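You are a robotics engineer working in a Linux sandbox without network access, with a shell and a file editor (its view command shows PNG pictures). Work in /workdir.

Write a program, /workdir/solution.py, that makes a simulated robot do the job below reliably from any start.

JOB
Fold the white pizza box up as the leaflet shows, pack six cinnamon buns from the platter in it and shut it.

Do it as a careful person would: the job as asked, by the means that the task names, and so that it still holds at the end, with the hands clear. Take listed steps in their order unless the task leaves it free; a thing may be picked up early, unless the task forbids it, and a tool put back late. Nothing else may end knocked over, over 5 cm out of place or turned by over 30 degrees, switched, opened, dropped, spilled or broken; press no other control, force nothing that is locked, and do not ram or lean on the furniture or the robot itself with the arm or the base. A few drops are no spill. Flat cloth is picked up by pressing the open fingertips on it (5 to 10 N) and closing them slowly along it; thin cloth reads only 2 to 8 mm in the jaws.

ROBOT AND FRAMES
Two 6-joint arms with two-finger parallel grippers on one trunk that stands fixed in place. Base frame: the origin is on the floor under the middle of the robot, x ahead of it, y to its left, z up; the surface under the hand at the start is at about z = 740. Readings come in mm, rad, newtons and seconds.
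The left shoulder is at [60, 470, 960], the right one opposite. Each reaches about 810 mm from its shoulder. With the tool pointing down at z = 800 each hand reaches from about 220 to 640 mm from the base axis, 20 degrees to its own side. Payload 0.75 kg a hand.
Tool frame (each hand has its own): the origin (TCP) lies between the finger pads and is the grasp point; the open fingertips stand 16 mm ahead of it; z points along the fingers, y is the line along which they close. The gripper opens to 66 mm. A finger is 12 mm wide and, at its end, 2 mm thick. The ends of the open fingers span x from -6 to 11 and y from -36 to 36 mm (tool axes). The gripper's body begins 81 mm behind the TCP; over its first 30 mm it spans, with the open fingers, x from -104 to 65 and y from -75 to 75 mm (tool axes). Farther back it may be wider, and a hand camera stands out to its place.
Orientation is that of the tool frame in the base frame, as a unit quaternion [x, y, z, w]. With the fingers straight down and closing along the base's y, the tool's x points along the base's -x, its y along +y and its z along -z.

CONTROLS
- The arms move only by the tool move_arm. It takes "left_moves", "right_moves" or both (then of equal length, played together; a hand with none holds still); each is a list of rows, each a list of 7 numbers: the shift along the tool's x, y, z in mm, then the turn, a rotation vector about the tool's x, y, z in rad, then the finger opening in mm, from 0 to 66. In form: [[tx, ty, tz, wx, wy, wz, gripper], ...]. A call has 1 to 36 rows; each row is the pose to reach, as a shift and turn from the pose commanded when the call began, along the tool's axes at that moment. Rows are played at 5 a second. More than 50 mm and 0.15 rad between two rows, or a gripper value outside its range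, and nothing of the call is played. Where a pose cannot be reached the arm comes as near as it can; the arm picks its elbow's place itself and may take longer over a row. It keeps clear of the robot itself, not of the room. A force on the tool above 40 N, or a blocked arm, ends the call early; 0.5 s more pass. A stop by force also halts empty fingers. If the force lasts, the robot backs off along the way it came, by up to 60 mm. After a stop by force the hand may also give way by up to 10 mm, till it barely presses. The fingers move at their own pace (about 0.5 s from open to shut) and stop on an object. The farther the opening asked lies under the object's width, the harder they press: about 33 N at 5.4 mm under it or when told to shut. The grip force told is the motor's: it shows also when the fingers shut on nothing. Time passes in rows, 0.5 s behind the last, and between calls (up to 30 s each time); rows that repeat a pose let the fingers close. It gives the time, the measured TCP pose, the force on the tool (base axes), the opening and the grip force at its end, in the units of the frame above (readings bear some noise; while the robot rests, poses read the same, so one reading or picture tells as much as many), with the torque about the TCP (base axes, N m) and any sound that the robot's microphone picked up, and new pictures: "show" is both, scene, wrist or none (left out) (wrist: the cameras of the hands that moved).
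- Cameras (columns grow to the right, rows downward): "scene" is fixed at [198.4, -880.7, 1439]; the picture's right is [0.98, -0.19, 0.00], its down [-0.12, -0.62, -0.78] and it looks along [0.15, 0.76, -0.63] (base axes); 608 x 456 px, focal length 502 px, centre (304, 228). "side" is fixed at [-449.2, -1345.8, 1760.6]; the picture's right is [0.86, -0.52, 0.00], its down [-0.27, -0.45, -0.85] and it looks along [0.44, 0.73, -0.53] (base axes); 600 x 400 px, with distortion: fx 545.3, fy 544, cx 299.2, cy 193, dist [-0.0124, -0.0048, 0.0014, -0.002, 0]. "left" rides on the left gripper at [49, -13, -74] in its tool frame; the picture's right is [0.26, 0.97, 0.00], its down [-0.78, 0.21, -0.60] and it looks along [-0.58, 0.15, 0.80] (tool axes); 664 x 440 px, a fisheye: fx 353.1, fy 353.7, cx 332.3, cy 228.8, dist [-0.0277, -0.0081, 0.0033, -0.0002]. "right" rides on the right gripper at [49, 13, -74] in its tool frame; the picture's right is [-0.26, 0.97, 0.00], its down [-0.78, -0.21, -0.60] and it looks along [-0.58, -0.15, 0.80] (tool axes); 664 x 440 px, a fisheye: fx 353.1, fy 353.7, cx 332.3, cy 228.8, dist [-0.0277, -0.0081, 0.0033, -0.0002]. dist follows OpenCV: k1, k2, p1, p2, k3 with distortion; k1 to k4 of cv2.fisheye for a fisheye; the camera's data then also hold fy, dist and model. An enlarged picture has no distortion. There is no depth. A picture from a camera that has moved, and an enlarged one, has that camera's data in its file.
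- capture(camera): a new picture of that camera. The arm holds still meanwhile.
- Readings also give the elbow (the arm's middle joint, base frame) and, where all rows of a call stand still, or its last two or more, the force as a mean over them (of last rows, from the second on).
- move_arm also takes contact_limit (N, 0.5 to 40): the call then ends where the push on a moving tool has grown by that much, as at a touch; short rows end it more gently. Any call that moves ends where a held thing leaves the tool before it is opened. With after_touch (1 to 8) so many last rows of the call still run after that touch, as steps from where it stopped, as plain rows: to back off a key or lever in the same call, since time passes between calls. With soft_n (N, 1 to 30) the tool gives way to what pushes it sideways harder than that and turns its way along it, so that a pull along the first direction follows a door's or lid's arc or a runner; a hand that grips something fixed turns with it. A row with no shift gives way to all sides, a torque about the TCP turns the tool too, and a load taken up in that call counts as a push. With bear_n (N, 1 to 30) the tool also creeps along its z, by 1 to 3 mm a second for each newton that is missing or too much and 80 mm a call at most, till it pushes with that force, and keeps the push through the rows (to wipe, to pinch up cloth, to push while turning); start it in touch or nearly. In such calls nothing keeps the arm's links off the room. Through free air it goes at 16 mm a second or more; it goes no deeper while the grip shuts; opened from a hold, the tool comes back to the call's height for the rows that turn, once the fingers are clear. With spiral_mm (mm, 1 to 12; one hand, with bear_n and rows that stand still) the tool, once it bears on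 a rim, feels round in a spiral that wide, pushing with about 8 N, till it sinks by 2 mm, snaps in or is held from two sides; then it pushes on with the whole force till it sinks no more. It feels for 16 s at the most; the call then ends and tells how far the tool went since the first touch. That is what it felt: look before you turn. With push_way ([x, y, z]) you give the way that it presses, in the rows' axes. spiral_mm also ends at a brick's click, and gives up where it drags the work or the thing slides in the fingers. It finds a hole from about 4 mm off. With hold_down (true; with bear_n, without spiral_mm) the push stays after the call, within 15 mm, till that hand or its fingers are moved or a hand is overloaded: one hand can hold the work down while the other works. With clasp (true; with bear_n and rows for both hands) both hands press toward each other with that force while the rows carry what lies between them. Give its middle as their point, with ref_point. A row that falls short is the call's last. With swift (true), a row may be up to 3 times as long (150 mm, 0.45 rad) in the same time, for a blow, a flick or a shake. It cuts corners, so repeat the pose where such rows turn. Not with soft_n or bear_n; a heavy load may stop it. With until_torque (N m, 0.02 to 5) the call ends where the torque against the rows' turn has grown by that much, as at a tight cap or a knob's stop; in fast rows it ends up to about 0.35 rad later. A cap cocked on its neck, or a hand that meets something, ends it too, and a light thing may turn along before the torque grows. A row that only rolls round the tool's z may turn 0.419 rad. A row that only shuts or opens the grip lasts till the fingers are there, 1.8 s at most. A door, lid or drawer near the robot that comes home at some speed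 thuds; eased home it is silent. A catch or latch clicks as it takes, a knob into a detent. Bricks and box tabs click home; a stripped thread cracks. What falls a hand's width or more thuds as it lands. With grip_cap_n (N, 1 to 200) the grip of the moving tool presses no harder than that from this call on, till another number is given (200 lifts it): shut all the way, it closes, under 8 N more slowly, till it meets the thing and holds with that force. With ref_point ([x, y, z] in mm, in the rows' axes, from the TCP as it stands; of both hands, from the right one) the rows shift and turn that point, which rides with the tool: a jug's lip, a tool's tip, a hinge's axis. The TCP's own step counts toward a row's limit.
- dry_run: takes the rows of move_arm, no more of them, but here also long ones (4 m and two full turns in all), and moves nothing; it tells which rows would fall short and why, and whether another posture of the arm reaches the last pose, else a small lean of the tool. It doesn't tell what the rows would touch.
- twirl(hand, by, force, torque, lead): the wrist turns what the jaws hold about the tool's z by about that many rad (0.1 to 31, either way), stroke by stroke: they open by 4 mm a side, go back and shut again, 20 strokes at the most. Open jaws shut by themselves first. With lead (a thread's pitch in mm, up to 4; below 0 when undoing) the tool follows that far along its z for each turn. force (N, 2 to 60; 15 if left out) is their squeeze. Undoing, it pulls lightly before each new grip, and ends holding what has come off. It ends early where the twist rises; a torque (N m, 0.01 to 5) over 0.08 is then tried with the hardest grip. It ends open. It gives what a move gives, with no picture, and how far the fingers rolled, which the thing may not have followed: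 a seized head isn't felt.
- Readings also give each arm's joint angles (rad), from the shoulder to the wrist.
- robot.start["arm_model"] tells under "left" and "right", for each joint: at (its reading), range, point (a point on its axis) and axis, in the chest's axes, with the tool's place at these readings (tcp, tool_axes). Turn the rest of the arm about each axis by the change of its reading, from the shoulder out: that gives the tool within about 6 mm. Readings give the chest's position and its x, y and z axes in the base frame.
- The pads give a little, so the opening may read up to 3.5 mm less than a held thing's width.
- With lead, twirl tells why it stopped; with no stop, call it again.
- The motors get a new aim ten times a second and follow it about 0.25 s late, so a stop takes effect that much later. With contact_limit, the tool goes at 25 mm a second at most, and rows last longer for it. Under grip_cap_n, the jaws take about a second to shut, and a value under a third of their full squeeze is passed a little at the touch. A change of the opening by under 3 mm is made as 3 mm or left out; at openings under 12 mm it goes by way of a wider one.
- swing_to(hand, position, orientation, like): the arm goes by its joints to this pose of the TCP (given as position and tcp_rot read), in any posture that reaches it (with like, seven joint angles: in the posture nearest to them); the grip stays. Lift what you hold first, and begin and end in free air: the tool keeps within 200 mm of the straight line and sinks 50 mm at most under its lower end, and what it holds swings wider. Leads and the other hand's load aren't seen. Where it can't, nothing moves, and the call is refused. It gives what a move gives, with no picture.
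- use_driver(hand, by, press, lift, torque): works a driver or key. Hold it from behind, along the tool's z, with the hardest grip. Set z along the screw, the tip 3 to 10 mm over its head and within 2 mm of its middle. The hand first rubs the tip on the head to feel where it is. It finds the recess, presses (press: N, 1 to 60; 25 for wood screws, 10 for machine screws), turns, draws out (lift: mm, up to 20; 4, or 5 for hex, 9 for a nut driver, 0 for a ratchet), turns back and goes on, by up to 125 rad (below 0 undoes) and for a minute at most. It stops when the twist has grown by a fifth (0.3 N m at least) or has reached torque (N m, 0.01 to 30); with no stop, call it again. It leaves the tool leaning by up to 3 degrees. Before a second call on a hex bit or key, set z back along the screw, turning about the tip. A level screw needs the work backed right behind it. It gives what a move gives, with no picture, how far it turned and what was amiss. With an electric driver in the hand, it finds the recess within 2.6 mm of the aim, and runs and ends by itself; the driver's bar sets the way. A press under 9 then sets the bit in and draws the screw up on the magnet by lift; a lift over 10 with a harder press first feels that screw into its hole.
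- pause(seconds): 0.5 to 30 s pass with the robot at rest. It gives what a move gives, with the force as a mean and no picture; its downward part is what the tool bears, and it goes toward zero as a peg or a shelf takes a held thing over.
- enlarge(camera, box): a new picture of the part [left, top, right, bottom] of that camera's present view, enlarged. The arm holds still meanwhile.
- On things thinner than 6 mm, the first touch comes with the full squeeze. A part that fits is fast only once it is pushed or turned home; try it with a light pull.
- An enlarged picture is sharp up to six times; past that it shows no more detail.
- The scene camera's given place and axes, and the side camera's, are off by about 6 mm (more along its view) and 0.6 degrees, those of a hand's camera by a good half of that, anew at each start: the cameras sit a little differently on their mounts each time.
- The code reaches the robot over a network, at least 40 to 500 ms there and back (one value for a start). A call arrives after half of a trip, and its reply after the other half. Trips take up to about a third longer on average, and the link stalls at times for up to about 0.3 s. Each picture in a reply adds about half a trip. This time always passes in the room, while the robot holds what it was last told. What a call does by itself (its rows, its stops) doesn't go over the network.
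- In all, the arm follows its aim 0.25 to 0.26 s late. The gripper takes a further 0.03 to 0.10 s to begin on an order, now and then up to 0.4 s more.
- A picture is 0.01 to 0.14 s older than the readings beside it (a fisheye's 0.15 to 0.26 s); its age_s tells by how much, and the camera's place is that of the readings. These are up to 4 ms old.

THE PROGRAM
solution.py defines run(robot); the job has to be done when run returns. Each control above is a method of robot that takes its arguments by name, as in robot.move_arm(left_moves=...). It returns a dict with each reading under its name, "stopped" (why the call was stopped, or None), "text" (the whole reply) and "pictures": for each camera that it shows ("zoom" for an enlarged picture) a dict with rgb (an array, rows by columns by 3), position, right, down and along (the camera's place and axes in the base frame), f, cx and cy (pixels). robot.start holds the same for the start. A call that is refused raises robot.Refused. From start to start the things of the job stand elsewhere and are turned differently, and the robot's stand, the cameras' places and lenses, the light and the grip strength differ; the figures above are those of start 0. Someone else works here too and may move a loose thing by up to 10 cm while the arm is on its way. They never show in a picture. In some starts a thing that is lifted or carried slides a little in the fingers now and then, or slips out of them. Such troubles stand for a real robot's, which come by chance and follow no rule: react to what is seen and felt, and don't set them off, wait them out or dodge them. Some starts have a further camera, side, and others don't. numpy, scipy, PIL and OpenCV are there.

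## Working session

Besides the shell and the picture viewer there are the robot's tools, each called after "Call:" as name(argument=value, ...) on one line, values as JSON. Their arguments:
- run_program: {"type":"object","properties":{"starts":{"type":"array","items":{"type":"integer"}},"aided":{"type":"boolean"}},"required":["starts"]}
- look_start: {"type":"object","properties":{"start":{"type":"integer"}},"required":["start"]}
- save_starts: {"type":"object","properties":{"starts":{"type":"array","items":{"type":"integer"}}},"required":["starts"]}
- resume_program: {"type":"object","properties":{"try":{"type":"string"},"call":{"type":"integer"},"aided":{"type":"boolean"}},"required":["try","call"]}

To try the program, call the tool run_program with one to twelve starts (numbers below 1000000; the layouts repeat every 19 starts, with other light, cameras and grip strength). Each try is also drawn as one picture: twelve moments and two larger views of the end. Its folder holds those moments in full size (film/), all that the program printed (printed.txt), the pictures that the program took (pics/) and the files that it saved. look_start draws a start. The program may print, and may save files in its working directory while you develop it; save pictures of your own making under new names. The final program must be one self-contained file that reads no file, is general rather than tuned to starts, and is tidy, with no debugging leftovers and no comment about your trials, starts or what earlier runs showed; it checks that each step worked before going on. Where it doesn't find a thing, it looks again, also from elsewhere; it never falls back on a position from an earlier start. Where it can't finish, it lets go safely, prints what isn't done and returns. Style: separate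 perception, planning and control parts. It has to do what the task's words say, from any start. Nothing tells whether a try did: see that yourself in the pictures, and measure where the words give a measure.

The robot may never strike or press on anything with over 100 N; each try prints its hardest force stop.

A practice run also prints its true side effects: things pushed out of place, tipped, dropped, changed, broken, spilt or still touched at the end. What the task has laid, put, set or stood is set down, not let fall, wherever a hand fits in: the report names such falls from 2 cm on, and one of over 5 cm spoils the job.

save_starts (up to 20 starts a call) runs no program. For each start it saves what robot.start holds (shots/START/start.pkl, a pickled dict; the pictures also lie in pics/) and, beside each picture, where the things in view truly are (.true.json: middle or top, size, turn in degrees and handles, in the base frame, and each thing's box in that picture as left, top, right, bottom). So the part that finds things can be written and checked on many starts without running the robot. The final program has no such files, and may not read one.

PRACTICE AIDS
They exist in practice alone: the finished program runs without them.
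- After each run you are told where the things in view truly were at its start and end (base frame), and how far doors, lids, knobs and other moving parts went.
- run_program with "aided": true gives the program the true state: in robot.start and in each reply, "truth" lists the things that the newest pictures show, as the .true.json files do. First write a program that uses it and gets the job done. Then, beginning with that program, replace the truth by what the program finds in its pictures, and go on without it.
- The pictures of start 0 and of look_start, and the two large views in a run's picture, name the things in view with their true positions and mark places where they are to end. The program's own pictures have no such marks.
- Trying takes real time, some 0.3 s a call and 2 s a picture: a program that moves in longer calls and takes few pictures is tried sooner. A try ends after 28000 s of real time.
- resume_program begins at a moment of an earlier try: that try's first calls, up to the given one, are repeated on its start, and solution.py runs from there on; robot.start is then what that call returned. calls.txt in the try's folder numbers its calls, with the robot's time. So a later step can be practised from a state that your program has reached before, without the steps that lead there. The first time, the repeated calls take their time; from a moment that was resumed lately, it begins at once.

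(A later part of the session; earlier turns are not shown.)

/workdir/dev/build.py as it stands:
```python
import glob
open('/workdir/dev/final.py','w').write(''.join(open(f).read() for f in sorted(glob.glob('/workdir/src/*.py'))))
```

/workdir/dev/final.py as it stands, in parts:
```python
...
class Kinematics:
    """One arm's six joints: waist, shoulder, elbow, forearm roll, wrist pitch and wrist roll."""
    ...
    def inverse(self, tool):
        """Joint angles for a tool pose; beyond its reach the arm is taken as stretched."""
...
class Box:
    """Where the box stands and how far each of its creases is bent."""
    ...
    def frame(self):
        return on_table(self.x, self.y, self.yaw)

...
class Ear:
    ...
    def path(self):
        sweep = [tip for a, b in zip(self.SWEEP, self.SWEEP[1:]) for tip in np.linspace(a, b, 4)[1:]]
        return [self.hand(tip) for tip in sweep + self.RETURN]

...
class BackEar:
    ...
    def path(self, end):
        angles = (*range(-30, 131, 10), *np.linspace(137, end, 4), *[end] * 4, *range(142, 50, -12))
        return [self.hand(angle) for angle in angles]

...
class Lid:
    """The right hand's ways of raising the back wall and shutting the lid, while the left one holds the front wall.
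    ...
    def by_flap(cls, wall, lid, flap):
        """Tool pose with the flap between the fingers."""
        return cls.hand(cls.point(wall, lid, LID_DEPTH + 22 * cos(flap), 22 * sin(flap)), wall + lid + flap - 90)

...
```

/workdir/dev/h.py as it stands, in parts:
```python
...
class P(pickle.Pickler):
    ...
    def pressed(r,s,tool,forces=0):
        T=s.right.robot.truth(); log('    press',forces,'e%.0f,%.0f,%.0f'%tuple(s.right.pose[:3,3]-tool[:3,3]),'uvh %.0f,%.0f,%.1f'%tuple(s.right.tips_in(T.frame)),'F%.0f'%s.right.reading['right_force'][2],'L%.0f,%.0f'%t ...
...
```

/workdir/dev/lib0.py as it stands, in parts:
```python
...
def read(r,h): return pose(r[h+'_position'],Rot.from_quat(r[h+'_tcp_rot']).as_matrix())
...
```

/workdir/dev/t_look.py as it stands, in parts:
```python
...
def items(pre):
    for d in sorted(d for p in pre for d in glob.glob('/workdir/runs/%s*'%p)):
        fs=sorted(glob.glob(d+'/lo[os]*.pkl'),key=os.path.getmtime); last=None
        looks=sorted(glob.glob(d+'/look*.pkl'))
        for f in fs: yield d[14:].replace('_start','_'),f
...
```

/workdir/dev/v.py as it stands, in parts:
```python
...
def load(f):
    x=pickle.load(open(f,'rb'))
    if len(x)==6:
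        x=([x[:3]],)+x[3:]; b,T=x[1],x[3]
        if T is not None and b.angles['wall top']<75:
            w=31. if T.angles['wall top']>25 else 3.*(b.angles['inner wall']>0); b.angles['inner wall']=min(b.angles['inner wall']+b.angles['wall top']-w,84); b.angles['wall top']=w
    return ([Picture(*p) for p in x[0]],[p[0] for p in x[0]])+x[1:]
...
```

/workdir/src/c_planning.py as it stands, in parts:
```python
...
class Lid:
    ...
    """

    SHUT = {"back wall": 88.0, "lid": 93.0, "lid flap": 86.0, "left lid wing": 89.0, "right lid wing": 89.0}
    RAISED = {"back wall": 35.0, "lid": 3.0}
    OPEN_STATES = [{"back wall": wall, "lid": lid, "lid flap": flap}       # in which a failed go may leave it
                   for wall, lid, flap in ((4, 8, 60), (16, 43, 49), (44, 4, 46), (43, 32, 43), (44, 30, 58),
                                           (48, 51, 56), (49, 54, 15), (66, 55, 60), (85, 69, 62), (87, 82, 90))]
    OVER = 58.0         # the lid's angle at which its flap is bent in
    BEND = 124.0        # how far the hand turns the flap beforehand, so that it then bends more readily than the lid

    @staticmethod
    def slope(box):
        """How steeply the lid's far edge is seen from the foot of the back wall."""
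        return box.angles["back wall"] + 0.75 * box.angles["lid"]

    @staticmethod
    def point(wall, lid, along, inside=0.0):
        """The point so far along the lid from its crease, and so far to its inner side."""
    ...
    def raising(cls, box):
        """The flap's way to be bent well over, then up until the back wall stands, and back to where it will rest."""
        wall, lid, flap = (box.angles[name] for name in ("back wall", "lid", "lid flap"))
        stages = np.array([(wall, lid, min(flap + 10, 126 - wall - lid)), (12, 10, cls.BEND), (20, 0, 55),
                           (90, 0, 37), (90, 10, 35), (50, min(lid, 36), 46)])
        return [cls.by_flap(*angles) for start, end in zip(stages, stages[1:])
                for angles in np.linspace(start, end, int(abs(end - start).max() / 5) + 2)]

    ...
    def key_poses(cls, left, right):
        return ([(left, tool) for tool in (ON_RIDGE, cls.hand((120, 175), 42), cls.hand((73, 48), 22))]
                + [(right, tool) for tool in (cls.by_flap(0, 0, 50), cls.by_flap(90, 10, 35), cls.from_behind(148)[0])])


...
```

```bash
cd /workdir && cat src/d_control.py
```

```text
# ======================================================================================
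# Control
# ======================================================================================

class Stopped(Exception):
    """A move ended before its last row."""


class Arm:
    """Moves one hand to true poses, allowing for joint offsets, sag and friction."""

    SAG = np.array([0, 2.75, 3.1, 12, 9, 0]) / 1000             # rad per N m of the arm's own weight
    FRICTION = np.array([4.2, 0.5, 0, 3, 2, 6]) / 1000          # rad
    LOAD_FRICTION = np.array([0, 1.75, 2.5, 0, 0, 0]) / 1000    # rad per N m
    STIFFNESS = np.array([130, 215, 210, 80, 130, 30.0])        # N m per rad
    FREE_TRIM = 0.02                                            # rad
    LOAD_TRIM = np.array([50, 40, 28, 25, 25, 20]) / 1000       # rad; about 15 N at the fingertips

    other, carrying, pressing, clicks = None, False, False, 0

    def __init__(self, robot, side):
        self.robot, self.side, self.kinematics = robot, side, Kinematics(side)
        self.reading, self.opening, self.way = robot.start, OPEN, np.zeros(6)
        self.given_mount = np.linalg.inv(self.read_pose) @ given_place(robot.start["pictures"][side])
        self.set_calibration(np.zeros(6), self.given_mount)
        self.rest_here()

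    def set_calibration(self, offsets, mount):
        self.offsets, self.mount = offsets, mount

    @property
    def read_pose(self):
        return pose(self.reading[f"{self.side}_position"],
                    Rotation.from_quat(self.reading[f"{self.side}_tcp_rot"]).as_matrix())

    @property
    def joints(self):
        return self.kinematics.inverse(self.read_pose)

    @property
    def pose(self):
        return self.kinematics.forward(self.joints + self.offsets)

    @property
    def goal(self):
        return self.kinematics.forward(self.aim + self.offsets)

    @property
    def gap(self):
        return self.reading[f"{self.side}_finger_gap"]

    def rest_here(self):
        """Take the present pose as the goal, and reckon the command that holds the free arm there."""
        self.aim, self.trim, self.unsure = self.joints, np.zeros(6), True
        self.command = self.command_for(self.pose, np.zeros(3))

    def joints_for(self, target):
        """The readings at a true pose. Where that is just out of reach, the hand leans about its fingertips."""
        tips = carry(target, [TIP_X, 0, TIP_Z])
        axis = unit(np.cross(target[:3, 2], tips - self.kinematics.shoulder))
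        for lean in np.linspace(0, 0.1, 21):
            joints = self.kinematics.inverse(from_twist(np.r_[tips, lean * axis]) @ pose(-tips) @ target) - self.offsets
            if joints[2] > Kinematics.STRETCHED:
                break
        return joints

    def misreading(self, target):
        """The step from a true pose to the one that is commanded for it."""
        joints = self.kinematics.inverse(target)
        commanded = joints - self.offsets - self.SAG * self.kinematics.gravity(joints)
        return np.linalg.inv(self.kinematics.forward(joints)) @ self.kinematics.forward(commanded)

    def command_for(self, target, push):
        """The pose to command so that the hand comes to a true pose and pushes there."""
        joints = self.joints_for(target)
        moved, self.pressing = abs(joints - self.aim) > 0.0006, bool(np.any(push))
        self.way, self.aim = np.where(moved, np.sign(joints - self.aim), self.way), np.where(moved, joints, self.aim)
        tool, axes, points = self.kinematics.chain(joints)
        torque = np.cross(axes, (carry(tool, [0, 0, TIP_Z]) - points) / 1000) @ push
        weight = self.kinematics.gravity(joints)
        friction = (self.FRICTION + self.LOAD_FRICTION * abs(weight - torque)) * self.way
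        return self.kinematics.forward(joints - self.SAG * weight + friction + torque / self.STIFFNESS + self.trim)

    def note(self, reading):
        """Take in a reply, and tell why its call ended early. After a stop the robot holds both hands where they are."""
        self.reading, self.clicks = reading, self.clicks + len(re.findall(r"heard:.*click", reading["text"]))
        why = reading["stopped"] or next((key for key in reading if "out of reach" in key), None)
        if why:
            self.aim = self.joints
            self.hold_still()
        if reading["stopped"]:
            self.other.reading = reading
            self.other.hold_still()
        return why

    def hold_still(self):
        self.way, self.unsure = np.zeros(6), True
        self.command = self.kinematics.forward(self.joints - self.SAG * self.kinematics.gravity(self.joints))

    def call(self, rows, **options):
        return self.note(self.robot.move_arm(**{f"{self.side}_moves": np.array(rows, float).tolist()}, **options))

    def press_again(self, command):
        for _ in range(3):
            rows = [[*twist_between(self.command, step), self.opening] for step in self.rows_between(self.command, command)]
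            self.command = command
            if "left the tool" not in (self.call(rows) or ""):
                return

    def send(self, rows, **options):
        """Play rows and tell how many are done. Card that slides from between the fingers is no reason to stop."""
        others_command = self.other.command
        why = self.call(rows, **options)
        if not why:
            return len(rows)
        if self.reading["stopped"] and self.other.pressing and f"({self.other.side} hand): the force" not in why:
            self.other.press_again(others_command)
        if self.carrying or "left the tool" not in why:
            raise Stopped(why)
        row = re.search(r"row (\d+)", why)
        return max(1, int(row[1]) - 1 if row else len(rows) - 1)

    def rows_between(self, start, end):
        """Commands that lead from one to another in steps that a row allows and the joints can follow."""
        swing = abs(self.kinematics.inverse(end) - self.kinematics.inverse(start)).max()
        turn = np.linalg.norm(twist_between(start, end)[3:])
        return poses_between(start, end, 48, np.clip(turn * 0.3 / max(swing, 1e-6), 0.02, 0.145))

    def play(self, poses, grips=None, push=(0, 0, 0), **options):
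        """Go through true poses, one to a row, pushing with the given force."""
        grips = np.clip(np.broadcast_to(self.opening if grips is None else grips, len(poses)), 0, OPEN)
        steps = [(self.command_for(target, force), grip)
                 for target, grip, force in zip(poses, grips, np.broadcast_to(push, (len(poses), 3)))]
        while steps:
            starts = [self.command] + [command for command, _ in steps]
            steps = [(step, grip) for start, (command, grip) in zip(starts, steps)
                     for step in self.rows_between(start, command)]
            rows = [[*twist_between(self.command, step), grip] for step, grip in steps[:36]]
            self.command, self.opening = steps[len(rows) - 1]
            steps = steps[self.send(rows, **options):]
        self.aim = self.joints_for(poses[-1])

    def move(self, target, grip=None, step=30, turn=0.1, **options):
        self.play(poses_between(self.goal, target, step, turn) + [target], grip, **options)

    def travel(self, target, grip=None, step=44, **options):
        """A long move through free air: the TCP goes straight, while the joints pick the way to turn.

        What the hand misses by at the end is partly friction, and partly an error in the reckoned command.
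        """
        start, joints, self.trim = self.goal, self.joints_for(target), np.zeros(6)
        path = [self.kinematics.forward(self.aim + share * (joints - self.aim) + self.offsets)
                for share in np.linspace(0, 1, 21)]
        turn = sum(np.linalg.norm(twist_between(a, b)[3:]) for a, b in zip(path, path[1:]))
        count = int(max(np.linalg.norm(target[:3, 3] - start[:3, 3]) / step, turn / 0.13)) + 1
        poses = [pose(start[:3, 3] + share * (target[:3, 3] - start[:3, 3]),
                      self.kinematics.forward(self.aim + share * (joints - self.aim) + self.offsets)[:3, :3])
                 for share in np.arange(1, count + 1) / count]
        self.play(poses + [target], grip, **options)
        error = twist_between(self.goal, self.pose) * (0.9 if self.unsure else 0.3)
        self.command, self.unsure = self.command @ from_twist(error), False
        if np.linalg.norm(error[:3]) > 5:
            self.move(target)

    def grip(self, opening, **options):
        self.opening = opening
        self.send([[0, 0, 0, 0, 0, 0, opening]], **options)

    def wait(self, seconds):
        self.send([[0, 0, 0, 0, 0, 0, self.opening]] * int(5 * seconds))

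    def tips_in(self, frame, finger=0.0):
        """Where the point between the fingertips is in a frame; with `finger` at -1 or 1, one fingertip."""
        return carry(np.linalg.inv(frame) @ self.pose, [TIP_X, finger * self.gap / 2, TIP_Z])

    def error(self):
        twist = twist_between(self.goal, self.pose)
        return max(np.linalg.norm(twist[:3]), 140 * np.linalg.norm(twist[3:]))

    def settle(self, tolerance=0.8, limit=0.006, tries=3):
        """Trim the command until the hand is where it should be."""
        for _ in range(tries):
            if self.error() < tolerance:
                return
            error = self.aim - self.joints
            error[abs(error) < 0.0008] = 0
            self.trim = np.clip(self.trim + error * np.where(np.sign(error) == self.way, 0.9, 0.5), -limit, limit)
            self.way = np.where(error != 0, np.sign(error), self.way)
            self.play([self.goal] * 2)

    def follow(self, poses, grips, tolerance=3):
        """Go through poses against a load that yields, pushing harder where the hand lags."""
        for target, grip in zip(poses, grips):
            self.play([target], grip)
            self.settle(tolerance, self.LOAD_TRIM, 2)

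    def capture(self):
        """A picture of the hand's camera, and the joint readings that go with it."""
        data = self.robot.capture(camera=self.side)["pictures"][self.side]
        return data, self.kinematics.inverse(given_place(data) @ np.linalg.inv(self.given_mount))

    def picture(self, data=None, joints=None):
        if data is None:
            data, joints = self.capture()
        tool = self.kinematics.forward(joints + self.offsets)
        return Picture(data, tool @ self.mount, finger_hulls(tool, self.gap))


PRESS = (0, 0, -20)


def touch_down(arm, tool, opening, tolerance=0.8, **options):
    """Come down from above to a pose on the card and press there."""
    arm.move(raised(tool, 4), opening, step=28, **options)
    arm.settle(tolerance)
    arm.play([raised(tool, 1.5), tool, tool, tool], push=[(0, 0, 0)] * 2 + [PRESS] * 2)
    if arm.pose[2, 3] > tool[2, 3] + 3.5:
        raise Stopped("the fingers came down on something else")


def lift_clear(arm, height=CLEAR):
    """Raise the hand straight up until its fingertips are clear of the box."""
    for _ in range(3):
        with contextlib.suppress(Stopped):
            arm.move(raised(arm.goal, max(0, TABLE + height + TIP_Z - arm.goal[2, 3])), step=36)
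        if arm.error() > 14:
            arm.rest_here()
        if arm.pose[2, 3] > TABLE + min(height, 200):
            return
    raise Stopped(f"the {arm.side} hand can't rise")


def drag(arm, frame, shift):
    """Slide the box over the table under the pressing fingertips."""
    start, lag = frame @ DRAG, 7
    arm.travel(raised(start, CLEAR), OPEN)
    arm.move(start)
    arm.play([start] * 2, push=(0, 0, -12))
    arm.move(pose([*(shift + lag * unit(shift)), 0]) @ start, step=10, push=(0, 0, -12))


def slide_by_side(arm, side, frame, goal):
    """Take a standing side between the fingers and slide the box to another place."""
    arm.travel(raised(frame @ handle(side), CLEAR - 24), 56)
    arm.move(frame @ handle(side))
    arm.grip(0, grip_cap_n=18)
    try:
        arm.move(goal @ handle(side), step=14, turn=0.05)
    finally:
        arm.grip(56)


def square_side(arm, side, frame):
    """Stand a side upright between the fingers; its crease's friction then keeps most of that."""
    arm.travel(raised(frame @ handle(side), CLEAR - 24), 56)
    arm.move(frame @ handle(side))
    arm.grip(0, grip_cap_n=12)
    arm.grip(44)


class Pinch:
    """One go at a crease: the hand rocks about the fingertip that presses beside it, and the other lifts the flap."""

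    def __init__(self, arm, frame, crease, box):
        self.arm, self.frame, self.crease = arm, frame, crease
        self.angle, self.overhang = crease.angle(box), crease.overhang(box)
        self.flat, self.folds_over = self.angle < 14, self.angle > 50 and crease.overfold is not None
        if self.folds_over:
            self.inset = min(crease.length - 5, 61 - self.overhang)
        else:
            self.inset = min(crease.insets[not self.flat], 62 - self.overhang)
        self.tilt = -np.degrees(2.7 / (self.inset + crease.length)) if self.flat else -2.0
        self.gap, self.lean = min(OPEN, self.inset + self.overhang + 6), crease.side_lean(arm, frame, self.inset)

    def hand(self, tilt, gap):
        return self.frame @ self.crease.hand(self.inset, tilt, gap, 0, self.lean)

    def rock(self, *stages, squeeze=None, push=PRESS, **options):
        """Each stage is (tilt, gap, most degrees to a row). The fingers answer sooner than the arm, so they wait a row."""
        rows = [(self.tilt, self.gap)]
        for tilt, gap, pace in stages:
            count = int(np.ceil(max(1, abs(tilt - rows[-1][0]) / pace, abs(gap - rows[-1][1]) / 5)))
            rows += list(np.linspace(rows[-1], (tilt, gap), count + 1)[1:])
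        self.tilt, self.gap = rows[-1]
        grips = [gap for _, gap in rows] if squeeze is None else squeeze
        self.arm.play([self.hand(*row) for row in rows[1:] + rows[-1:]], grips, push, **options)

    def raise_flap(self):
        span = self.inset + self.overhang
        squeeze = span - 24 if self.flat else 0
        self.rock((self.tilt, span + 0.5, 1), grip_cap_n=12 if self.flat else 8)
        if self.flat:
            self.arm.grip(squeeze)
            gap = self.arm.gap
            if gap > squeeze + 6:
                self.rock((1, gap, 0.7), (6, gap, 1.2), (16, gap, 2), squeeze=squeeze)
        else:
            self.rock((self.tilt, span - 2.5, 1), (self.tilt, span - 2.5, 1), squeeze=squeeze)
            self.rock((16, self.arm.gap, 3), squeeze=squeeze)
        for tilt in (28, 41, min(self.crease.tilt, 54 - abs(self.lean) / 4 if self.angle < 28 else 48)):
            if self.arm.gap < (max(self.gap - 8, squeeze + 4) if squeeze else 5):
                return
            self.rock((tilt, self.arm.gap, 3), squeeze=squeeze)

    def fold_over(self):
        slope, tilt = 180 - self.crease.overfold, 42
        gap = (self.inset * sin(slope) + CARD / 2) / sin(slope + tilt)
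        self.rock((20, min(self.gap, self.inset + 12), 6), (tilt, gap, 6), grip_cap_n=25)
        if self.crease.pressed and self.inset > 38:
            lift = np.array([2, 5, 8, 8, 8, 4, 0])
            poses = [self.frame @ self.crease.hand(self.inset - k * cos(tilt), tilt, gap - k, k * 0.3, self.lean) for k in lift]
            self.arm.play(poses, gap - lift, np.outer(1 + lift / 11, PRESS))

    def let_go(self):
        self.tilt, self.gap = self.crease.tilt_of(np.linalg.inv(self.frame) @ self.arm.pose), self.arm.gap
        self.rock((max(self.tilt - 8, -1.5), min(OPEN, self.gap + 6), 6), (-1.5, OPEN, 7), push=(0, 0, -15))

    def run(self):
        touch_down(self.arm, self.hand(self.tilt, self.gap), self.gap)
        with contextlib.suppress(Stopped):
            self.fold_over() if self.folds_over else self.raise_flap()
        self.let_go()


def sweep_ear(arm, frame, ear):
    start, opening = ear.hand(ear.SWEEP[0])
    arm.travel(raised(frame @ start, CLEAR), opening, grip_cap_n=25)
    touch_down(arm, frame @ start, opening, 1.5)
    poses, openings = zip(*ear.path())
    arm.play([frame @ tool for tool in poses], openings, PRESS)


def hold_down(arm, tool, opening=0):
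    """Press the fingertips on the card, and stay so."""
    arm.travel(raised(tool, CLEAR), opening, grip_cap_n=20)
    arm.move(tool)
    arm.play([tool] * 2, push=PRESS)


def hold_front_wall(arm, frame):
    """Lay the closed fingers across the front wall and press it down, and stay so."""
    arm.travel(raised(frame @ ON_RIDGE, 45), 0, grip_cap_n=20)
    arm.move(frame @ ON_RIDGE, step=15)
    arm.play([frame @ ON_RIDGE] * 2, push=PRESS)


def sweep_back_ear(arm, frame, ear, end):
    start = frame @ ear.hand(-35)
    arm.travel(raised(start, CLEAR - ear.HEIGHT), 0, grip_cap_n=20)
    arm.move(start)
    arm.play([frame @ tool for tool in ear.path(end)])


class WallLock:
    """Both hands stand the front wall up, roll the inner wall down over the ears and press its tabs into their slots."""

    def __init__(self, left, right, frame):
        self.left, self.right, self.frame = left, right, frame
        self.middle, self.most_force = RollOver.MIDDLE, 30

    def follow(self, path):
        self.left.follow([self.frame @ tool for tool, _ in path], [opening for _, opening in path])

    def stand_up(self, wall):
        """The left hand raises the wall and then bears on its inner part, which holds the box as well."""
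        start = self.frame @ RollOver.approach(wall)
        self.left.travel(raised(start, CLEAR), OPEN, grip_cap_n=25)
        self.left.move(start)
        self.left.settle(1.5)
        self.follow(RollOver.raising(wall))
        tool, opening = RollOver.clamp()
        self.left.play([self.frame @ tool] * 6, opening, [(0, -2, -8)] * 3 + [(0, -4, -20)] * 3)

    def square_sides(self):
        """The inner wall passes the ears' corners only if the sides stand upright."""
        lift_clear(self.right)
        for sign in (1, -1):
            tool, opening = RollOver.squaring(sign)
            self.right.travel(raised(self.frame @ tool, CLEAR - 24), 56)
            self.right.move(self.frame @ tool)
            self.right.settle(1.5)
            self.right.grip(opening, grip_cap_n=12)
            self.right.grip(44)
            lift_clear(self.right)
        hold_down(self.right, self.frame @ RollOver.HOLD, 10)

    def roll(self):
        """True if the inner wall has come to lie against the ears. Each go that is stopped eases the next."""
        self.left.play([self.left.pose] * 2, self.left.gap, (0, -2, -6))
        for _ in range(3):
            self.left.trim = np.zeros(6)
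            with contextlib.suppress(Stopped):
                self.follow(RollOver.rolling())
                self.left.grip(0)
                if self.left.gap < 15:
                    return True
        return False

    def astride(self, height, lean=0.0):
        return self.frame @ RollOver.astride(self.middle, height, lean)

    def steady(self):
        """The left hand holds the doubled wall lightly and presses its fingertips on the base."""
        self.left.trim = np.zeros(6)
        self.left.grip(13)
        self.left.move(self.astride(10), step=8)
        self.left.settle(1.5, self.left.LOAD_TRIM)
        self.left.play([self.astride(5)] * 3, 13, (0, 0, -16))
        self.left.grip(0, grip_cap_n=5)
        self.middle = self.left.tips_in(self.frame)[1]

    def press(self, ridge, force):
        self.right.play([raised(ridge, -force / 8)] * 3, 0, (0, 0, -force))

    def press_hard(self, ridge):
        """Press until the force reads just short of the robot's limit."""
        force = 16
        while force < self.most_force and (missing := 36 - self.right.reading["right_force"][2]) > 2:
            force = min(force + min(missing / 2, 4), self.most_force)
            try:
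                self.press(ridge, force)
            except Stopped:
                self.most_force, force = force - 2, force - 8

    def is_on(self, ridge):
        """Fingertips that miss the ridge sink too low."""
        return abs(self.right.pose[2, 3] - ridge[2, 3] - 1) < 6

    def click_home(self, ridge):
        """The left hand squeezes the tabs over the slots and lets them go while the right one presses."""
        left, clicks = self.left, self.left.clicks + self.right.clicks
        left.trim = np.zeros(6)
        left.play([self.astride(5)] * 3 + [self.astride(14, 2)] * 3, 15)
        for squeeze in (9, 12, 16, 16):
            with contextlib.suppress(Stopped):
                self.press(ridge, 16)
                left.grip(0, grip_cap_n=squeeze)
                self.press_hard(ridge)
                left.grip(15)
                left.wait(1)
            if left.clicks + self.right.clicks > clicks:
                return True
            if not self.is_on(ridge):
                break
        self.steady()
        return False

    def seat(self, ridge):
        """Press the tabs into their slots. True at a click. The right hand comes and goes clear of the left one."""
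        right, aside = self.right, pose([0, -90, 50]) @ ridge
        right.travel(aside, 0, grip_cap_n=20)
        try:
            right.travel(raised(ridge, 20))
            right.move(raised(ridge, 6))
            right.settle(1)
            self.press(ridge, 14)
            return self.is_on(ridge) and self.click_home(ridge)
        finally:
            right.move(raised(ridge, 20))
            right.move(aside)

    def let_go(self):
        """The left hand ends wide open, so that a wall that springs back doesn't cling to it."""
        self.left.trim = np.zeros(6)
        self.left.grip(OPEN)


def carry_lid(arm, path, opening):
    """Take the lid's flap between the fingers at the first of some tool poses, and lead it through the others."""
    before = path[0] @ pose([0, 0, -45])
    arm.travel(raised(before, np.clip(TABLE + 280 - before[2, 3], 0, 60)), opening)
    arm.move(before)
    arm.settle(1.5)
    arm.move(path[0])
    arm.grip(0, grip_cap_n=16)
    try:
        if arm.gap > 1.3:
            arm.play(path[1:])
    finally:
        arm.grip(36)
        arm.move(arm.goal @ pose([0, 0, -50]))


class Shutting:
    """The right hand swings the lid over and stays behind the box. The left one takes the corner of lid and flap
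    between its fingers, leads the flap down inside the front wall and presses the lid home."""

    LINE, LEAN = 72.5, 42.0         # the v at which the front finger goes down, and the hand's lean on the way
    WIDE, SNUG = 44.0, 31.0

    def __init__(self, left, right, left_frame, right_frame):
        self.left, self.right, self.left_frame, self.right_frame = left, right, left_frame, right_frame

    def lead(self, points, gaps, leans=LEAN, push=(0, 0, 0), finger=1):
        """Lead the left hand's front fingertip, or with `finger` at -1 its rear one, through points."""
        self.left.play([self.left_frame @ Lid.hand(points[k], lean, finger * gap / 2)
                        for k, gap, lean in np.broadcast(range(len(points)), gaps, leans)], gaps, push)

    def height(self, finger):
        return self.left.tips_in(self.left_frame, finger)[2]

    def backstop(self):
        return self.right.tips_in(self.right_frame, -1)[1]

    def get_behind(self, path):
        poses, openings = zip(*path)
        before = self.right_frame @ poses[0] @ pose([0, 0, -90])
        self.right.travel(raised(before, 60), openings[0], grip_cap_n=20)
        self.right.move(before)
        self.right.move(self.right_frame @ poses[0])
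        self.right.play([self.right_frame @ tool for tool in poses], openings)
        self.right.settle(1.5, Arm.FREE_TRIM, 2)

    def swing_over(self, path):
        """While the left hand holds the box, the right one at last feels its way forward until the back wall is upright."""
        hold_front_wall(self.left, self.left_frame)
        self.get_behind(path)
        self.right.play([self.right.goal] * 4, push=(0, 4, 0))
        self.right.play([pose([0, self.right.pose[1, 3] - self.right.goal[1, 3], 0]) @ self.right.goal] * 2)
        self.left.move(raised(self.left_frame @ ON_RIDGE, 8))
        self.lead([(90, 70), (118, 85), (120, 125), (118, 175)], 0, (55, 50, 46, self.LEAN))

    def bend_flap(self, lid, flap):
        """Returns the height at which the front fingertip has come to the line."""
        above, path = Lid.on_flap(lid, 10), Lid.bending(lid, flap)
        self.lead([(112, 178), (100, 178), above + (12, 22), above, above], self.WIDE)
        self.left.settle(1.5)
        self.lead(path, self.WIDE, push=np.outer(np.linspace(0, 1, len(path)), (0, -2, -2)))
        return path[-1][1]

    def tuck(self, box):
        """True if the flap has gone down inside the front wall. The line moves back as the backstop gives."""
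        path, lid = Lid.swing(box)
        if Lid.slope(box) < 125:
            self.swing_over(path)
        else:
            self.get_behind(path)
            self.left.travel(self.left_frame @ Lid.hand((118, 175), self.LEAN), 0, grip_cap_n=20)
        backstop = self.backstop()
        top = self.bend_flap(lid, box.angles["lid flap"])
        self.lead([(self.LINE, min(height, top)) for height in (118, 111, 105, 100)], self.WIDE, push=(0, -5, -1))
        for inward in (0, 3, 6):
            for heights in ((96, 92, 87, 82), (76, 70, 66, 66)):
                line = self.LINE - inward + np.clip(self.backstop() - backstop, -8, 2)
                self.lead([(line, min(height, top)) for height in heights], self.SNUG, push=(0, -5, -1))
            if self.height(1) < 71:
                self.let_flap_go(line)
                return True
        self.lead([(line, 90), (85, 100), (110, 110), (135, 110)], self.WIDE)
        return False

    def let_flap_go(self, line):
        """As the hand stands up, its rear finger takes the lid farther down. Then the front one passes over the wall."""
        self.lead([(line + ahead, 66) for ahead in (0.5, 1, 1.5, 2, 2)], self.SNUG, (37, 31, 25, 20, 20), (0, -3, -1))
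        self.lead([(line - 27, 77)] * 4, (38, 44, 51, 58), 20, (0, 0, -1), -1)

    def press_home(self):
        """A lid that doesn't follow the finger stands on its flap, and is not forced."""
        self.lead([(48, height) for height in (77, 77, 72, 67)], 58, 20, (0, 0, -2), -1)
        if self.height(-1) > 74:
            return
        self.lead([(50, 64), (50, 62)], 58, 20, (0, 0, -2), -1)
        self.right.move(self.right.goal @ pose([0, 0, -40]))
        lift_clear(self.right, 170)
        for force in (2, 5, 8, 12):
            self.lead([(50, 59), (50, 57.5), (50, 57.5)], 58, 20, (0, 0, -force), -1)
            if self.height(-1) < 58.5:
                break
        self.left.move(raised(self.left.goal, 12), step=4)


BUN_GRIP = 3.0


def holds_bun(arm):
    return 1.4 * BUN_RADIUS < arm.gap < 2.2 * BUN_RADIUS


def move_bun(arm, source, target):
    """Carry a bun between two tool poses, over the walls. If the way is barred, it goes back."""
    def over(tool):
        return raised(tool, TABLE + 104 - tool[2, 3])

    def set_down(tool):
        arm.travel(over(tool), step=36)
        arm.move(raised(tool, 30), step=25)
        if arm.error() > 16 and arm.pose[2, 3] > arm.goal[2, 3] - 6:
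            raise Stopped("something is in the bun's way")
        arm.settle(1.2, Arm.FREE_TRIM)
        arm.move(raised(tool, 1), step=10)

    arm.move(source @ pose([0, 0, -40]), OPEN)
    arm.settle(1.2, Arm.FREE_TRIM, 5)
    arm.move(source, step=15)
    if arm.pose[2, 3] > source[2, 3] + 6:
        raise Stopped("the fingers are not down beside the bun")
    arm.settle(2, Arm.FREE_TRIM, 1)
    arm.grip(0, grip_cap_n=BUN_GRIP)
    arm.carrying = True
    try:
        arm.move(over(source), step=20)
        if holds_bun(arm):
            set_down(target)
    except Stopped:
        if holds_bun(arm):
            arm.move(over(arm.goal), step=20)
            set_down(source)
    finally:
        arm.carrying = False
        arm.grip(min(OPEN, max(arm.gap + 6, 2 * BUN_RADIUS + 4)))
```

```bash
cd /workdir && sed -n '/^class Kinematics/,/^class /p' src/a_geometry.py | head -120; python3 - <<'E'
import pickle
s=pickle.load(open('/workdir/shots/314/start.pkl','rb'))
for j in s['arm_model']['right']['joints'] if 'joints' in s['arm_model']['right'] else s['arm_model']['right'].items(): print(j)
E
```

```text
class Kinematics:
    """One arm's six joints: waist, shoulder, elbow, forearm roll, wrist pitch and wrist roll."""

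    UPPER, FORE, HAND = np.array([59.55, 0, 300.0]), 300.0, 199.8
    REACH, STRETCHED, LEAST_PITCH = 590.0, 0.725, 0.3       # of the wrist; the elbow's and the wrist's least bends
    LOW = np.array([-3.0, -1.8, 0.65, -3.0, 0.0, -3.0])
    HIGH = np.array([3.0, 1.2, 3.05, 3.0, 2.15, 3.0])

    def __init__(self, side):
        self.shoulder = np.array([60.0, 470.0 if side == "left" else -470.0, 960.0])

    def chain(self, joints):
        """The tool's pose, the joints' axes and a point on each."""
        links = ([0, 0, 0], [0, 0, 0], self.UPPER, [0, 0, self.FORE], [0, 0, 0], [0, 0, 0])
        rotation, point, axes, points = np.eye(3), self.shoulder, [], []
        for angle, link, axis in zip(np.degrees(joints), links, (2, 1, 1, 2, 1, 2)):
            point = point + rotation @ link
            rotation = rotation @ (rot_z if axis == 2 else rot_y)(angle)
            axes.append(rotation[:, axis])
            points.append(point)
        return pose(point + self.HAND * rotation[:, 2], rotation), np.array(axes), np.array(points)

    def forward(self, joints):
        return self.chain(joints)[0]

    def inverse(self, tool):
        """Joint angles for a tool pose; beyond its reach the arm is taken as stretched."""
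        wrist = tool[:3, 3] - self.HAND * tool[:3, 2] - self.shoulder
        upper, crank = np.linalg.norm(self.UPPER), np.arctan2(self.UPPER[0], self.UPPER[2])
        bend = np.arccos(np.clip((wrist @ wrist - upper ** 2 - self.FORE ** 2) / (2 * upper * self.FORE), -1, 1))
        waist = np.arctan2(wrist[1], wrist[0])
        shoulder = (np.arctan2(np.hypot(*wrist[:2]), wrist[2]) - crank
                    - np.arctan2(self.FORE * np.sin(bend), upper + self.FORE * np.cos(bend)))
        rest = (rot_z(np.degrees(waist)) @ rot_y(np.degrees(shoulder + bend + crank))).T @ tool[:3, :3]
        return np.array([waist, shoulder, bend + crank, np.arctan2(rest[1, 2], rest[0, 2]),
                         np.arccos(np.clip(rest[2, 2], -1, 1)), np.arctan2(rest[2, 1], -rest[2, 0])])

    def reaches(self, tool):
        joints = self.inverse(tool)
        return bool(np.all(joints > self.LOW) and np.all(joints < self.HIGH))

    def ease(self, tool):
        """How far (mm) a pose is from the stretched arm, and from the straight wrist at which the joints whirl."""
        wrist = tool[:3, 3] - self.HAND * tool[:3, 2] - self.shoulder
        return min(self.REACH - np.linalg.norm(wrist), (self.inverse(tool)[4] - self.LEAST_PITCH) * self.HAND)

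    def gravity(self, joints):
        """Torque of the arm's own weight on each joint (N m)."""
        tool, axes, points = self.chain(joints)
        masses = ((0.8, (points[1] + points[2]) / 2, 2), (0.7, (points[2] + points[4]) / 2, 3),
                  (0.9, 0.65 * points[4] + 0.35 * tool[:3, 3], 5))
        torque = np.zeros(6)
        for mass, middle, borne_by in masses:
            arms = (middle - points[:borne_by]) / 1000
            torque[:borne_by] -= 9.81 * mass * (arms[:, 1] * axes[:borne_by, 0] - arms[:, 0] * axes[:borne_by, 1])
        return torque


# The blank lies in the box frame: origin under the middle of the base, u across, v toward the
# front wall. "Right" is the side with u < 0.
CARD = 2.8
HALF_WIDTH, HALF_DEPTH, WALL = 101.5, 86.5, 53.5
LID_HINGE, LID_HALF_WIDTH, LID_DEPTH = -140.5, 97.5, 162.0


class Panel:
('at', [0.72257, 0.19268, 0.0, 1.53589, 0.00017, 1.43501, 0.7182])
('range', [[-3.05433, 3.05433], [-1.81514, 1.22173], [0.0, 0.0], [0.03491, 3.10669], [-3.05433, 3.05433], [-1.8326, 2.19911], [-3.05433, 3.05433]])
('point', [[60.0, -470.0, -48.1], [60.0, -470.0, 0.0], [60.0, -470.0, 0.0], [147.0, -393.3, 283.0], [295.1, -262.7, 251.6], [369.2, -197.4, 235.9], [367.4, -198.9, 131.1]])
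('axis', [[0.0, 0.0, 1.0], [-0.6613, 0.7501, 0.0], [0.0, 0.0, 0.0], [-0.6613, 0.7501, 0.0], [0.7408, 0.6531, -0.1572], [-0.6613, 0.7501, 0.0001], [-0.0166, -0.0145, -0.9998]])
('slides', [False, False, False, False, False, False, False])
('tcp', [365.9, -200.3, 36.2])
('tool_axes', [[-0.9999, -0.0034, 0.0159], [-0.0036, 0.9999, -0.0144], [-0.0158, -0.0145, -0.9998]])
```

```bash
cd /workdir && cat > /tmp/j5.py <<'E'
import sys; sys.path.insert(0,'/workdir/dev')
from final import *
import pickle
np.set_printoptions(suppress=True,precision=2,linewidth=170)
cal,room=pickle.load(open('/workdir/dev/ck/cal119_start314.pkl','rb'))
print(np.degrees(cal['right'][0]))
K=Kinematics('right')
for place in ((324,-88,0),(310,-110,0),(310,-90,0),(330,-90,17),(310,-110,-10),(324,-70,0)):
    B=Box(*place)
    print(place,[ '%s %.2f'%(a,K.inverse(B.frame@Lid.by_flap(*a))[4]) for a in ((12,10,124),(12,10,118),(90,0,37),(90,10,35),(90,10,28),(90,5,30),(90,0,30))])
E
python3 /tmp/j5.py; grep -h "^cal" runs/1[01]*/log.txt | sed 's/.*\] \[/[/' | sort -u | head -30
```

```text
[ 0.33 -0.3   0.25  1.21 -1.75 -0.53]
(324, -88, 0) ['(12, 10, 124) 1.51', '(12, 10, 118) 1.42', '(90, 0, 37) 2.02', '(90, 10, 35) 2.25', '(90, 10, 28) 2.12', '(90, 5, 30) 2.02', '(90, 0, 30) 1.90']
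(310, -110, 0) ['(12, 10, 124) 1.45', '(12, 10, 118) 1.37', '(90, 0, 37) 1.95', '(90, 10, 35) 2.15', '(90, 10, 28) 2.03', '(90, 5, 30) 1.95', '(90, 0, 30) 1.84']
(310, -90, 0) ['(12, 10, 124) 1.49', '(12, 10, 118) 1.41', '(90, 0, 37) 2.00', '(90, 10, 35) 2.22', '(90, 10, 28) 2.09', '(90, 5, 30) 2.00', '(90, 0, 30) 1.89']
(330, -90, 17) ['(12, 10, 124) 1.40', '(12, 10, 118) 1.33', '(90, 0, 37) 1.88', '(90, 10, 35) 2.05', '(90, 10, 28) 1.96', '(90, 5, 30) 1.89', '(90, 0, 30) 1.79']
(310, -110, -10) ['(12, 10, 124) 1.49', '(12, 10, 118) 1.41', '(90, 0, 37) 2.01', '(90, 10, 35) 2.22', '(90, 10, 28) 2.09', '(90, 5, 30) 2.01', '(90, 0, 30) 1.89']
(324, -70, 0) ['(12, 10, 124) 1.54', '(12, 10, 118) 1.46', '(90, 0, 37) 2.07', '(90, 10, 35) 2.35', '(90, 10, 28) 2.19', '(90, 5, 30) 2.08', '(90, 0, 30) 1.95']
[ 0.1 -0.1 -0.  -0.4  1.1 -2.7]
[ 0.4  0.1 -0.2 -1.6 -0.6 -3. ]
[ 0.4 -0.4  0.3  1.3 -1.8 -0.5]
[ 0.5  0.1 -0.2 -1.5 -0.6 -3.1]
[ 0.5 -0.  -0.2 -1.5 -0.6 -3. ]
[ 0.8  0.1 -0.5 -1.3  0.   1.3]
[ 0.8  0.5 -0.7 -3.2  0.8 -1.2]
[ 0.9  0.1 -0.4 -1.3  0.   1.6]
[ 0.9  0.3 -0.5 -0.8 -1.6 -1.5]
[ 1.   0.1 -0.4 -1.3  0.   1.7]
[ 1.2  0.  -0.  -3.9 -0.1  4.2]
[ 1.2  0.1 -0.4 -3.  -0.3 -0.4]
[-0.  -0.1 -0.1  1.2  0.5 -4. ]
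[-0.2  0.1 -0.4 -0.3  0.7 -0.5]
[-0.2  0.2 -0.5 -0.3  0.8 -0.6]
[-0.3  0.  -0.2 -0.4  0.5  1.4]
[-0.3  0.2 -0.6  0.6  0.6 -2.7]
[-0.6 -0.1 -0.3  1.9  0.3  2.7]
[-0.7  0.2 -0.5  0.3  2.9  2. ]
[-0.7  0.3 -0.6  0.4  3.   1.7]
[-0.7 -0.  -0.2  2.3 -1.3 -3. ]
[-0.7 -0.  -0.4  1.9  0.3  2.5]
[-0.7 -0.  -0.4  1.9  0.3  2.6]
[-1.3 -0.  -0.4  2.3 -1.9 -0. ]
```

```bash
cd /workdir && python3 - <<'E'
import glob,re
for f in sorted(glob.glob('runs/09[2-9]*/log.txt')+glob.glob('runs/1*/log.txt')):
    L=open(f).read().split('\n')
    idx=[i for i,l in enumerate(L) if l.startswith('is_shut')]
    if not idx: continue
    out=[]
    prev=0
    for i in idx:
        seg=L[prev:i]; prev=i
        leads=[l for l in seg if 'lead' in l and 'to 118,175' in l or ('lead' in l and re.search(r'to 7\d,15\d',l))]
        tk=[l for l in seg if l.startswith('  tuck')]
        ph=[l for l in seg if 'lead' in l and 'to 50,58' in l]
        if leads and ph:
            out.append('rest %s pressed[%s] -> %s %s'%(leads[-1].split('lf ')[1].split()[0],' '.join(ph[-1].split()[-7:-1]),L[i].split()[1],' '.join(re.findall(r'(?:bw| l|lf) \d+',L[i]))))
    if out: print(f.split('/')[1],' | '.join(out))
E
```

```text
110_start203 rest 67 pressed[bw 90 l 90 lf 90] -> True bw 90  l 91 lf 89
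110_start205 rest 42 pressed[bw 88 l 91 lf -4] -> False  l 54 lf 14 | rest 15 pressed[bw 91 l 86 lf 38] -> False  l 54 lf 23 | rest 23 pressed[bw 91 l 86 lf 40] -> False  l 54 lf 23 | rest 23 pressed[bw 91 l 85 lf 41] -> False  l 54 lf 23
110_start206 rest 43 pressed[bw 88 l 92 lf -13] -> False  l 54 | rest -1 pressed[bw 90 l 89 lf -36] -> False  l 54 | rest -5 pressed[bw 90 l 89 lf -31] -> False  l 54 | rest -5 pressed[bw 90 l 89 lf -28] -> False  l 54 | rest -6 pressed[bw 90 l 89 lf -35] -> False  l 54
110_start207 rest 46 pressed[bw 87 l 93 lf 87] -> True bw 88  l 93 lf 86
110_start211 rest 42 pressed[bw 88 l 91 lf -5] -> False  l 54 lf 13 | rest 13 pressed[bw 91 l 86 lf 38] -> False  l 54 lf 22 | rest 22 pressed[bw 91 l 86 lf 41] -> False  l 54 lf 22 | rest 22 pressed[bw 91 l 85 lf 42] -> False  l 54 lf 22
110_start212 rest 43 pressed[bw 88 l 91 lf 88] -> True bw 88  l 92 lf 88
110_start213 rest 43 pressed[bw 89 l 91 lf 89] -> True bw 89  l 91 lf 89
110_start214 rest 43 pressed[bw 88 l 92 lf 87] -> True bw 88  l 92 lf 87
110_start215 rest 42 pressed[bw 88 l 93 lf 87] -> True bw 88  l 93 lf 87
110_start216 rest 41 pressed[bw 88 l 92 lf 88] -> True bw 88  l 92 lf 88
110_start217 rest 42 pressed[bw 89 l 91 lf 89] -> True bw 89  l 91 lf 89
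111_start204 rest 42 pressed[bw 90 l 84 lf 54] -> False  l 49 lf 52
111_start205 rest 41 pressed[bw 88 l 91 lf -3] -> False  l 54 lf 13 | rest 47 pressed[bw 91 l 84 lf 50] -> False  l 51 lf 46
111_start206 rest 43 pressed[bw 88 l 92 lf -14] -> False  l 54 | rest 54 pressed[bw 88 l 93 lf 87] -> True bw 88  l 93 lf 87
111_start211 rest 45 pressed[bw 88 l 91 lf -1] -> False  l 54 lf 18
111_start218 rest 47 pressed[bw 90 l 84 lf 56] -> False  l 49 lf 55
111_start219 rest 45 pressed[bw 90 l 89 lf 91] -> True bw 90  l 90 lf 90
111_start220 rest 56 pressed[bw 87 l 90 lf 22] -> False  l 53 lf 45
111_start221 rest 40 pressed[bw 88 l 92 lf 87] -> True bw 88  l 93 lf 87
111_start222 rest 52 pressed[bw 90 l 84 lf 55] -> False  l 49 lf 55
111_start223 rest 40 pressed[bw 88 l 92 lf -11] -> False  l 54 lf 2
111_start224 rest 42 pressed[bw 89 l 91 lf 88] -> True bw 89  l 92 lf 88
111_start225 rest 43 pressed[bw 88 l 91 lf 1] -> False  l 54 lf 20 | rest 48 pressed[bw 88 l 92 lf 87] -> True bw 88  l 93 lf 87
113_start223 rest 40 pressed[bw 88 l 92 lf -16] -> False  l 54 | rest 47 pressed[bw 88 l 94 lf 86] -> True bw 88  l 94 lf 86
114_start223 rest 40 pressed[bw 88 l 93 lf 87] -> True bw 88  l 93 lf 87
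116_start223 rest 40 pressed[bw 88 l 92 lf -18] -> False  l 54 | rest 47 pressed[bw 87 l 91 lf -4] -> False  l 53 lf 15 | rest 48 pressed[bw 88 l 93 lf 87] -> True bw 88  l 93 lf 87
117_start223 rest 49 pressed[bw 88 l 93 lf 87] -> True bw 88  l 93 lf 87
121_start314 rest 41 pressed[bw 91 l 85 lf 48] -> False  l 48 lf 42 | rest 41 pressed[bw 90 l 85 lf 46] -> False  l 51 lf 42 | rest 42 pressed[bw 91 l 84 lf 51] -> False  l 51 lf 42 | rest 42 pressed[bw 90 l 85 lf 49] -> False  l 51 lf 42
122_start314 rest 52 pressed[bw 90 l 90 lf 90] -> True bw 90  l 90 lf 90
```

```bash
cd /workdir && python3 - <<'E'
import sys; sys.path.insert(0,'dev')
s=open('src/c_planning.py').read()
a="(90, 0, 37), (90, 10, 35), (50, min(lid, 36), 46)])"
assert a in s
s=s.replace(a,"(90, 0, 32), cls.TOP, (50, min(lid, 36), 46)])")
a="    BEND = 124.0        # how far the hand turns the flap beforehand, so that it then bends more readily than the lid\n"
assert a in s
s=s.replace(a,a+"    TOP = (90, 10, 25)  # back wall, lid and flap at the end of the raising; a steeper flap is beyond the wrist's range\n")
a="cls.by_flap(90, 10, 35)"
assert a in s
s=s.replace(a,"cls.by_flap(*cls.TOP)")
open('src/c_planning.py','w').write(s)
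E
python3 dev/build.py; cp dev/x_shut314.py solution.py
```

```text
(no output)
```

Call:
resume_program(try="119_start314", call=1040, aided=true)

```text
start 314: the program ran to its end; ended at 1807 s after 78 calls; force stops 0; side effects: none; picture: runs/123_start314/film.png
truly, at the start (base frame, mm): white pizza box middle [454.0, -242.0, 741.0], turned -172.0 degrees; cinnamon bun middle [320.0, 58.0, 762.0], turned 157.0 degrees; white pizza box inside top [454.0, -244.0, 743.0], turned -172.0 degrees; cinnamon bun middle [320.0, 142.0, 762.0], turned 90.0 degrees; cinnamon bun middle [490.0, 142.0, 762.0], turned -2.0 degrees; cinnamon bun middle [405.0, 142.0, 762.0], turned -136.0 degrees; cinnamon bun middle [490.0, 58.0, 762.0], turned 65.0 degrees; cinnamon bun middle [405.0, 58.0, 762.0], turned -69.0 degrees; white pizza box right front ear middle [311.0, -148.0, 741.0], turned to -0.0 degrees (shut 90.0, open 0.0); white pizza box right side middle [327.0, -260.0, 741.0], turned to 0.0 degrees (shut 90.0, open 0.0); platter middle [405.0, 100.0, 745.0], turned -90.0 degrees; white pizza box front wall middle [438.0, -130.0, 741.0], turned to -0.0 degrees (shut 90.0, open 0.0); white pizza box wall top middle [433.0, -100.0, 741.0], turned to -0.0 degrees (shut 90.0, open 0.0); white pizza box inner wall middle [429.0, -71.0, 741.0], turned to -0.0 degrees (shut 90.0, open 0.0); white pizza box right back ear middle [343.0, -371.0, 741.0], turned to 0.0 degrees (shut 90.0, open 0.0); white pizza box back wall middle [470.0, -354.0, 741.0], turned to -0.0 degrees (shut 90.0, open 0.0)
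truly, at the end (base frame, mm): white pizza box middle [322.0, -80.0, 741.0], turned -179.0 degrees; cinnamon bun middle [381.0, -121.0, 755.0], turned 136.0 degrees; white pizza box inside top [322.0, -82.0, 743.0], turned -179.0 degrees; cinnamon bun middle [265.0, -121.0, 755.0], turned 180.0 degrees; cinnamon bun middle [318.0, -119.0, 755.0], turned -156.0 degrees; cinnamon bun middle [376.0, -52.0, 755.0], turned -64.0 degrees; cinnamon bun middle [263.0, -55.0, 755.0], turned -83.0 degrees; cinnamon bun middle [321.0, -56.0, 755.0], turned 64.0 degrees; white pizza box wall top middle [321.0, 3.0, 795.0], turned to 82.9 degrees (shut 90.0, open 0.0); white pizza box lid middle [322.0, -86.0, 795.0], turned to 90.8 degrees (shut 90.0, open 0.0); white pizza box front wall middle [321.0, 7.0, 768.0], turned to 89.5 degrees (shut 90.0, open 0.0); platter middle [405.0, 100.0, 745.0], turned -90.0 degrees; white pizza box lid flap middle [321.0, -4.0, 772.0], turned to 89.2 degrees (shut 90.0, open 0.0); white pizza box inner wall middle [321.0, -1.0, 769.0], turned to 96.3 degrees (shut 90.0, open 0.0); white pizza box back wall middle [323.0, -167.0, 768.0], turned to 89.1 degrees (shut 90.0, open 0.0); white pizza box left back ear middle [395.0, -163.0, 768.0], turned to 89.6 degrees (shut 90.0, open 0.0)
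truly, parts that move: white pizza box right front ear turns from 90 (shut) to 0 (open) degrees: -0 at the start, -0 to 90.7 on the way, 89.6 at the end; white pizza box right side turns from 90 (shut) to 0 (open) degrees: 0 at the start, 0 to 89 on the way, 89 at the end; white pizza box front wall turns from 90 (shut) to 0 (open) degrees: -0 at the start, -0 to 90.5 on the way, 89.5 at the end; white pizza box wall top turns from 90 (shut) to 0 (open) degrees: -0 at the start, -0 to 83.5 on the way, 82.9 at the end; white pizza box inner wall turns from 90 (shut) to 0 (open) degrees: -0 at the start, -0 to 96.3 on the way, 96.3 at the end; white pizza box right back ear turns from 90 (shut) to 0 (open) degrees: 0 at the start, 0 to 90 on the way, 89.5 at the end; white pizza box back wall turns from 90 (shut) to 0 (open) degrees: -0 at the start, -0 to 90.5 on the way, 89.1 at the end; white pizza box left front ear turns from 90 (shut) to 0 (open) degrees: 89.6 at the start, 89.6 to 89.6 on the way, 89.6 at the end
```

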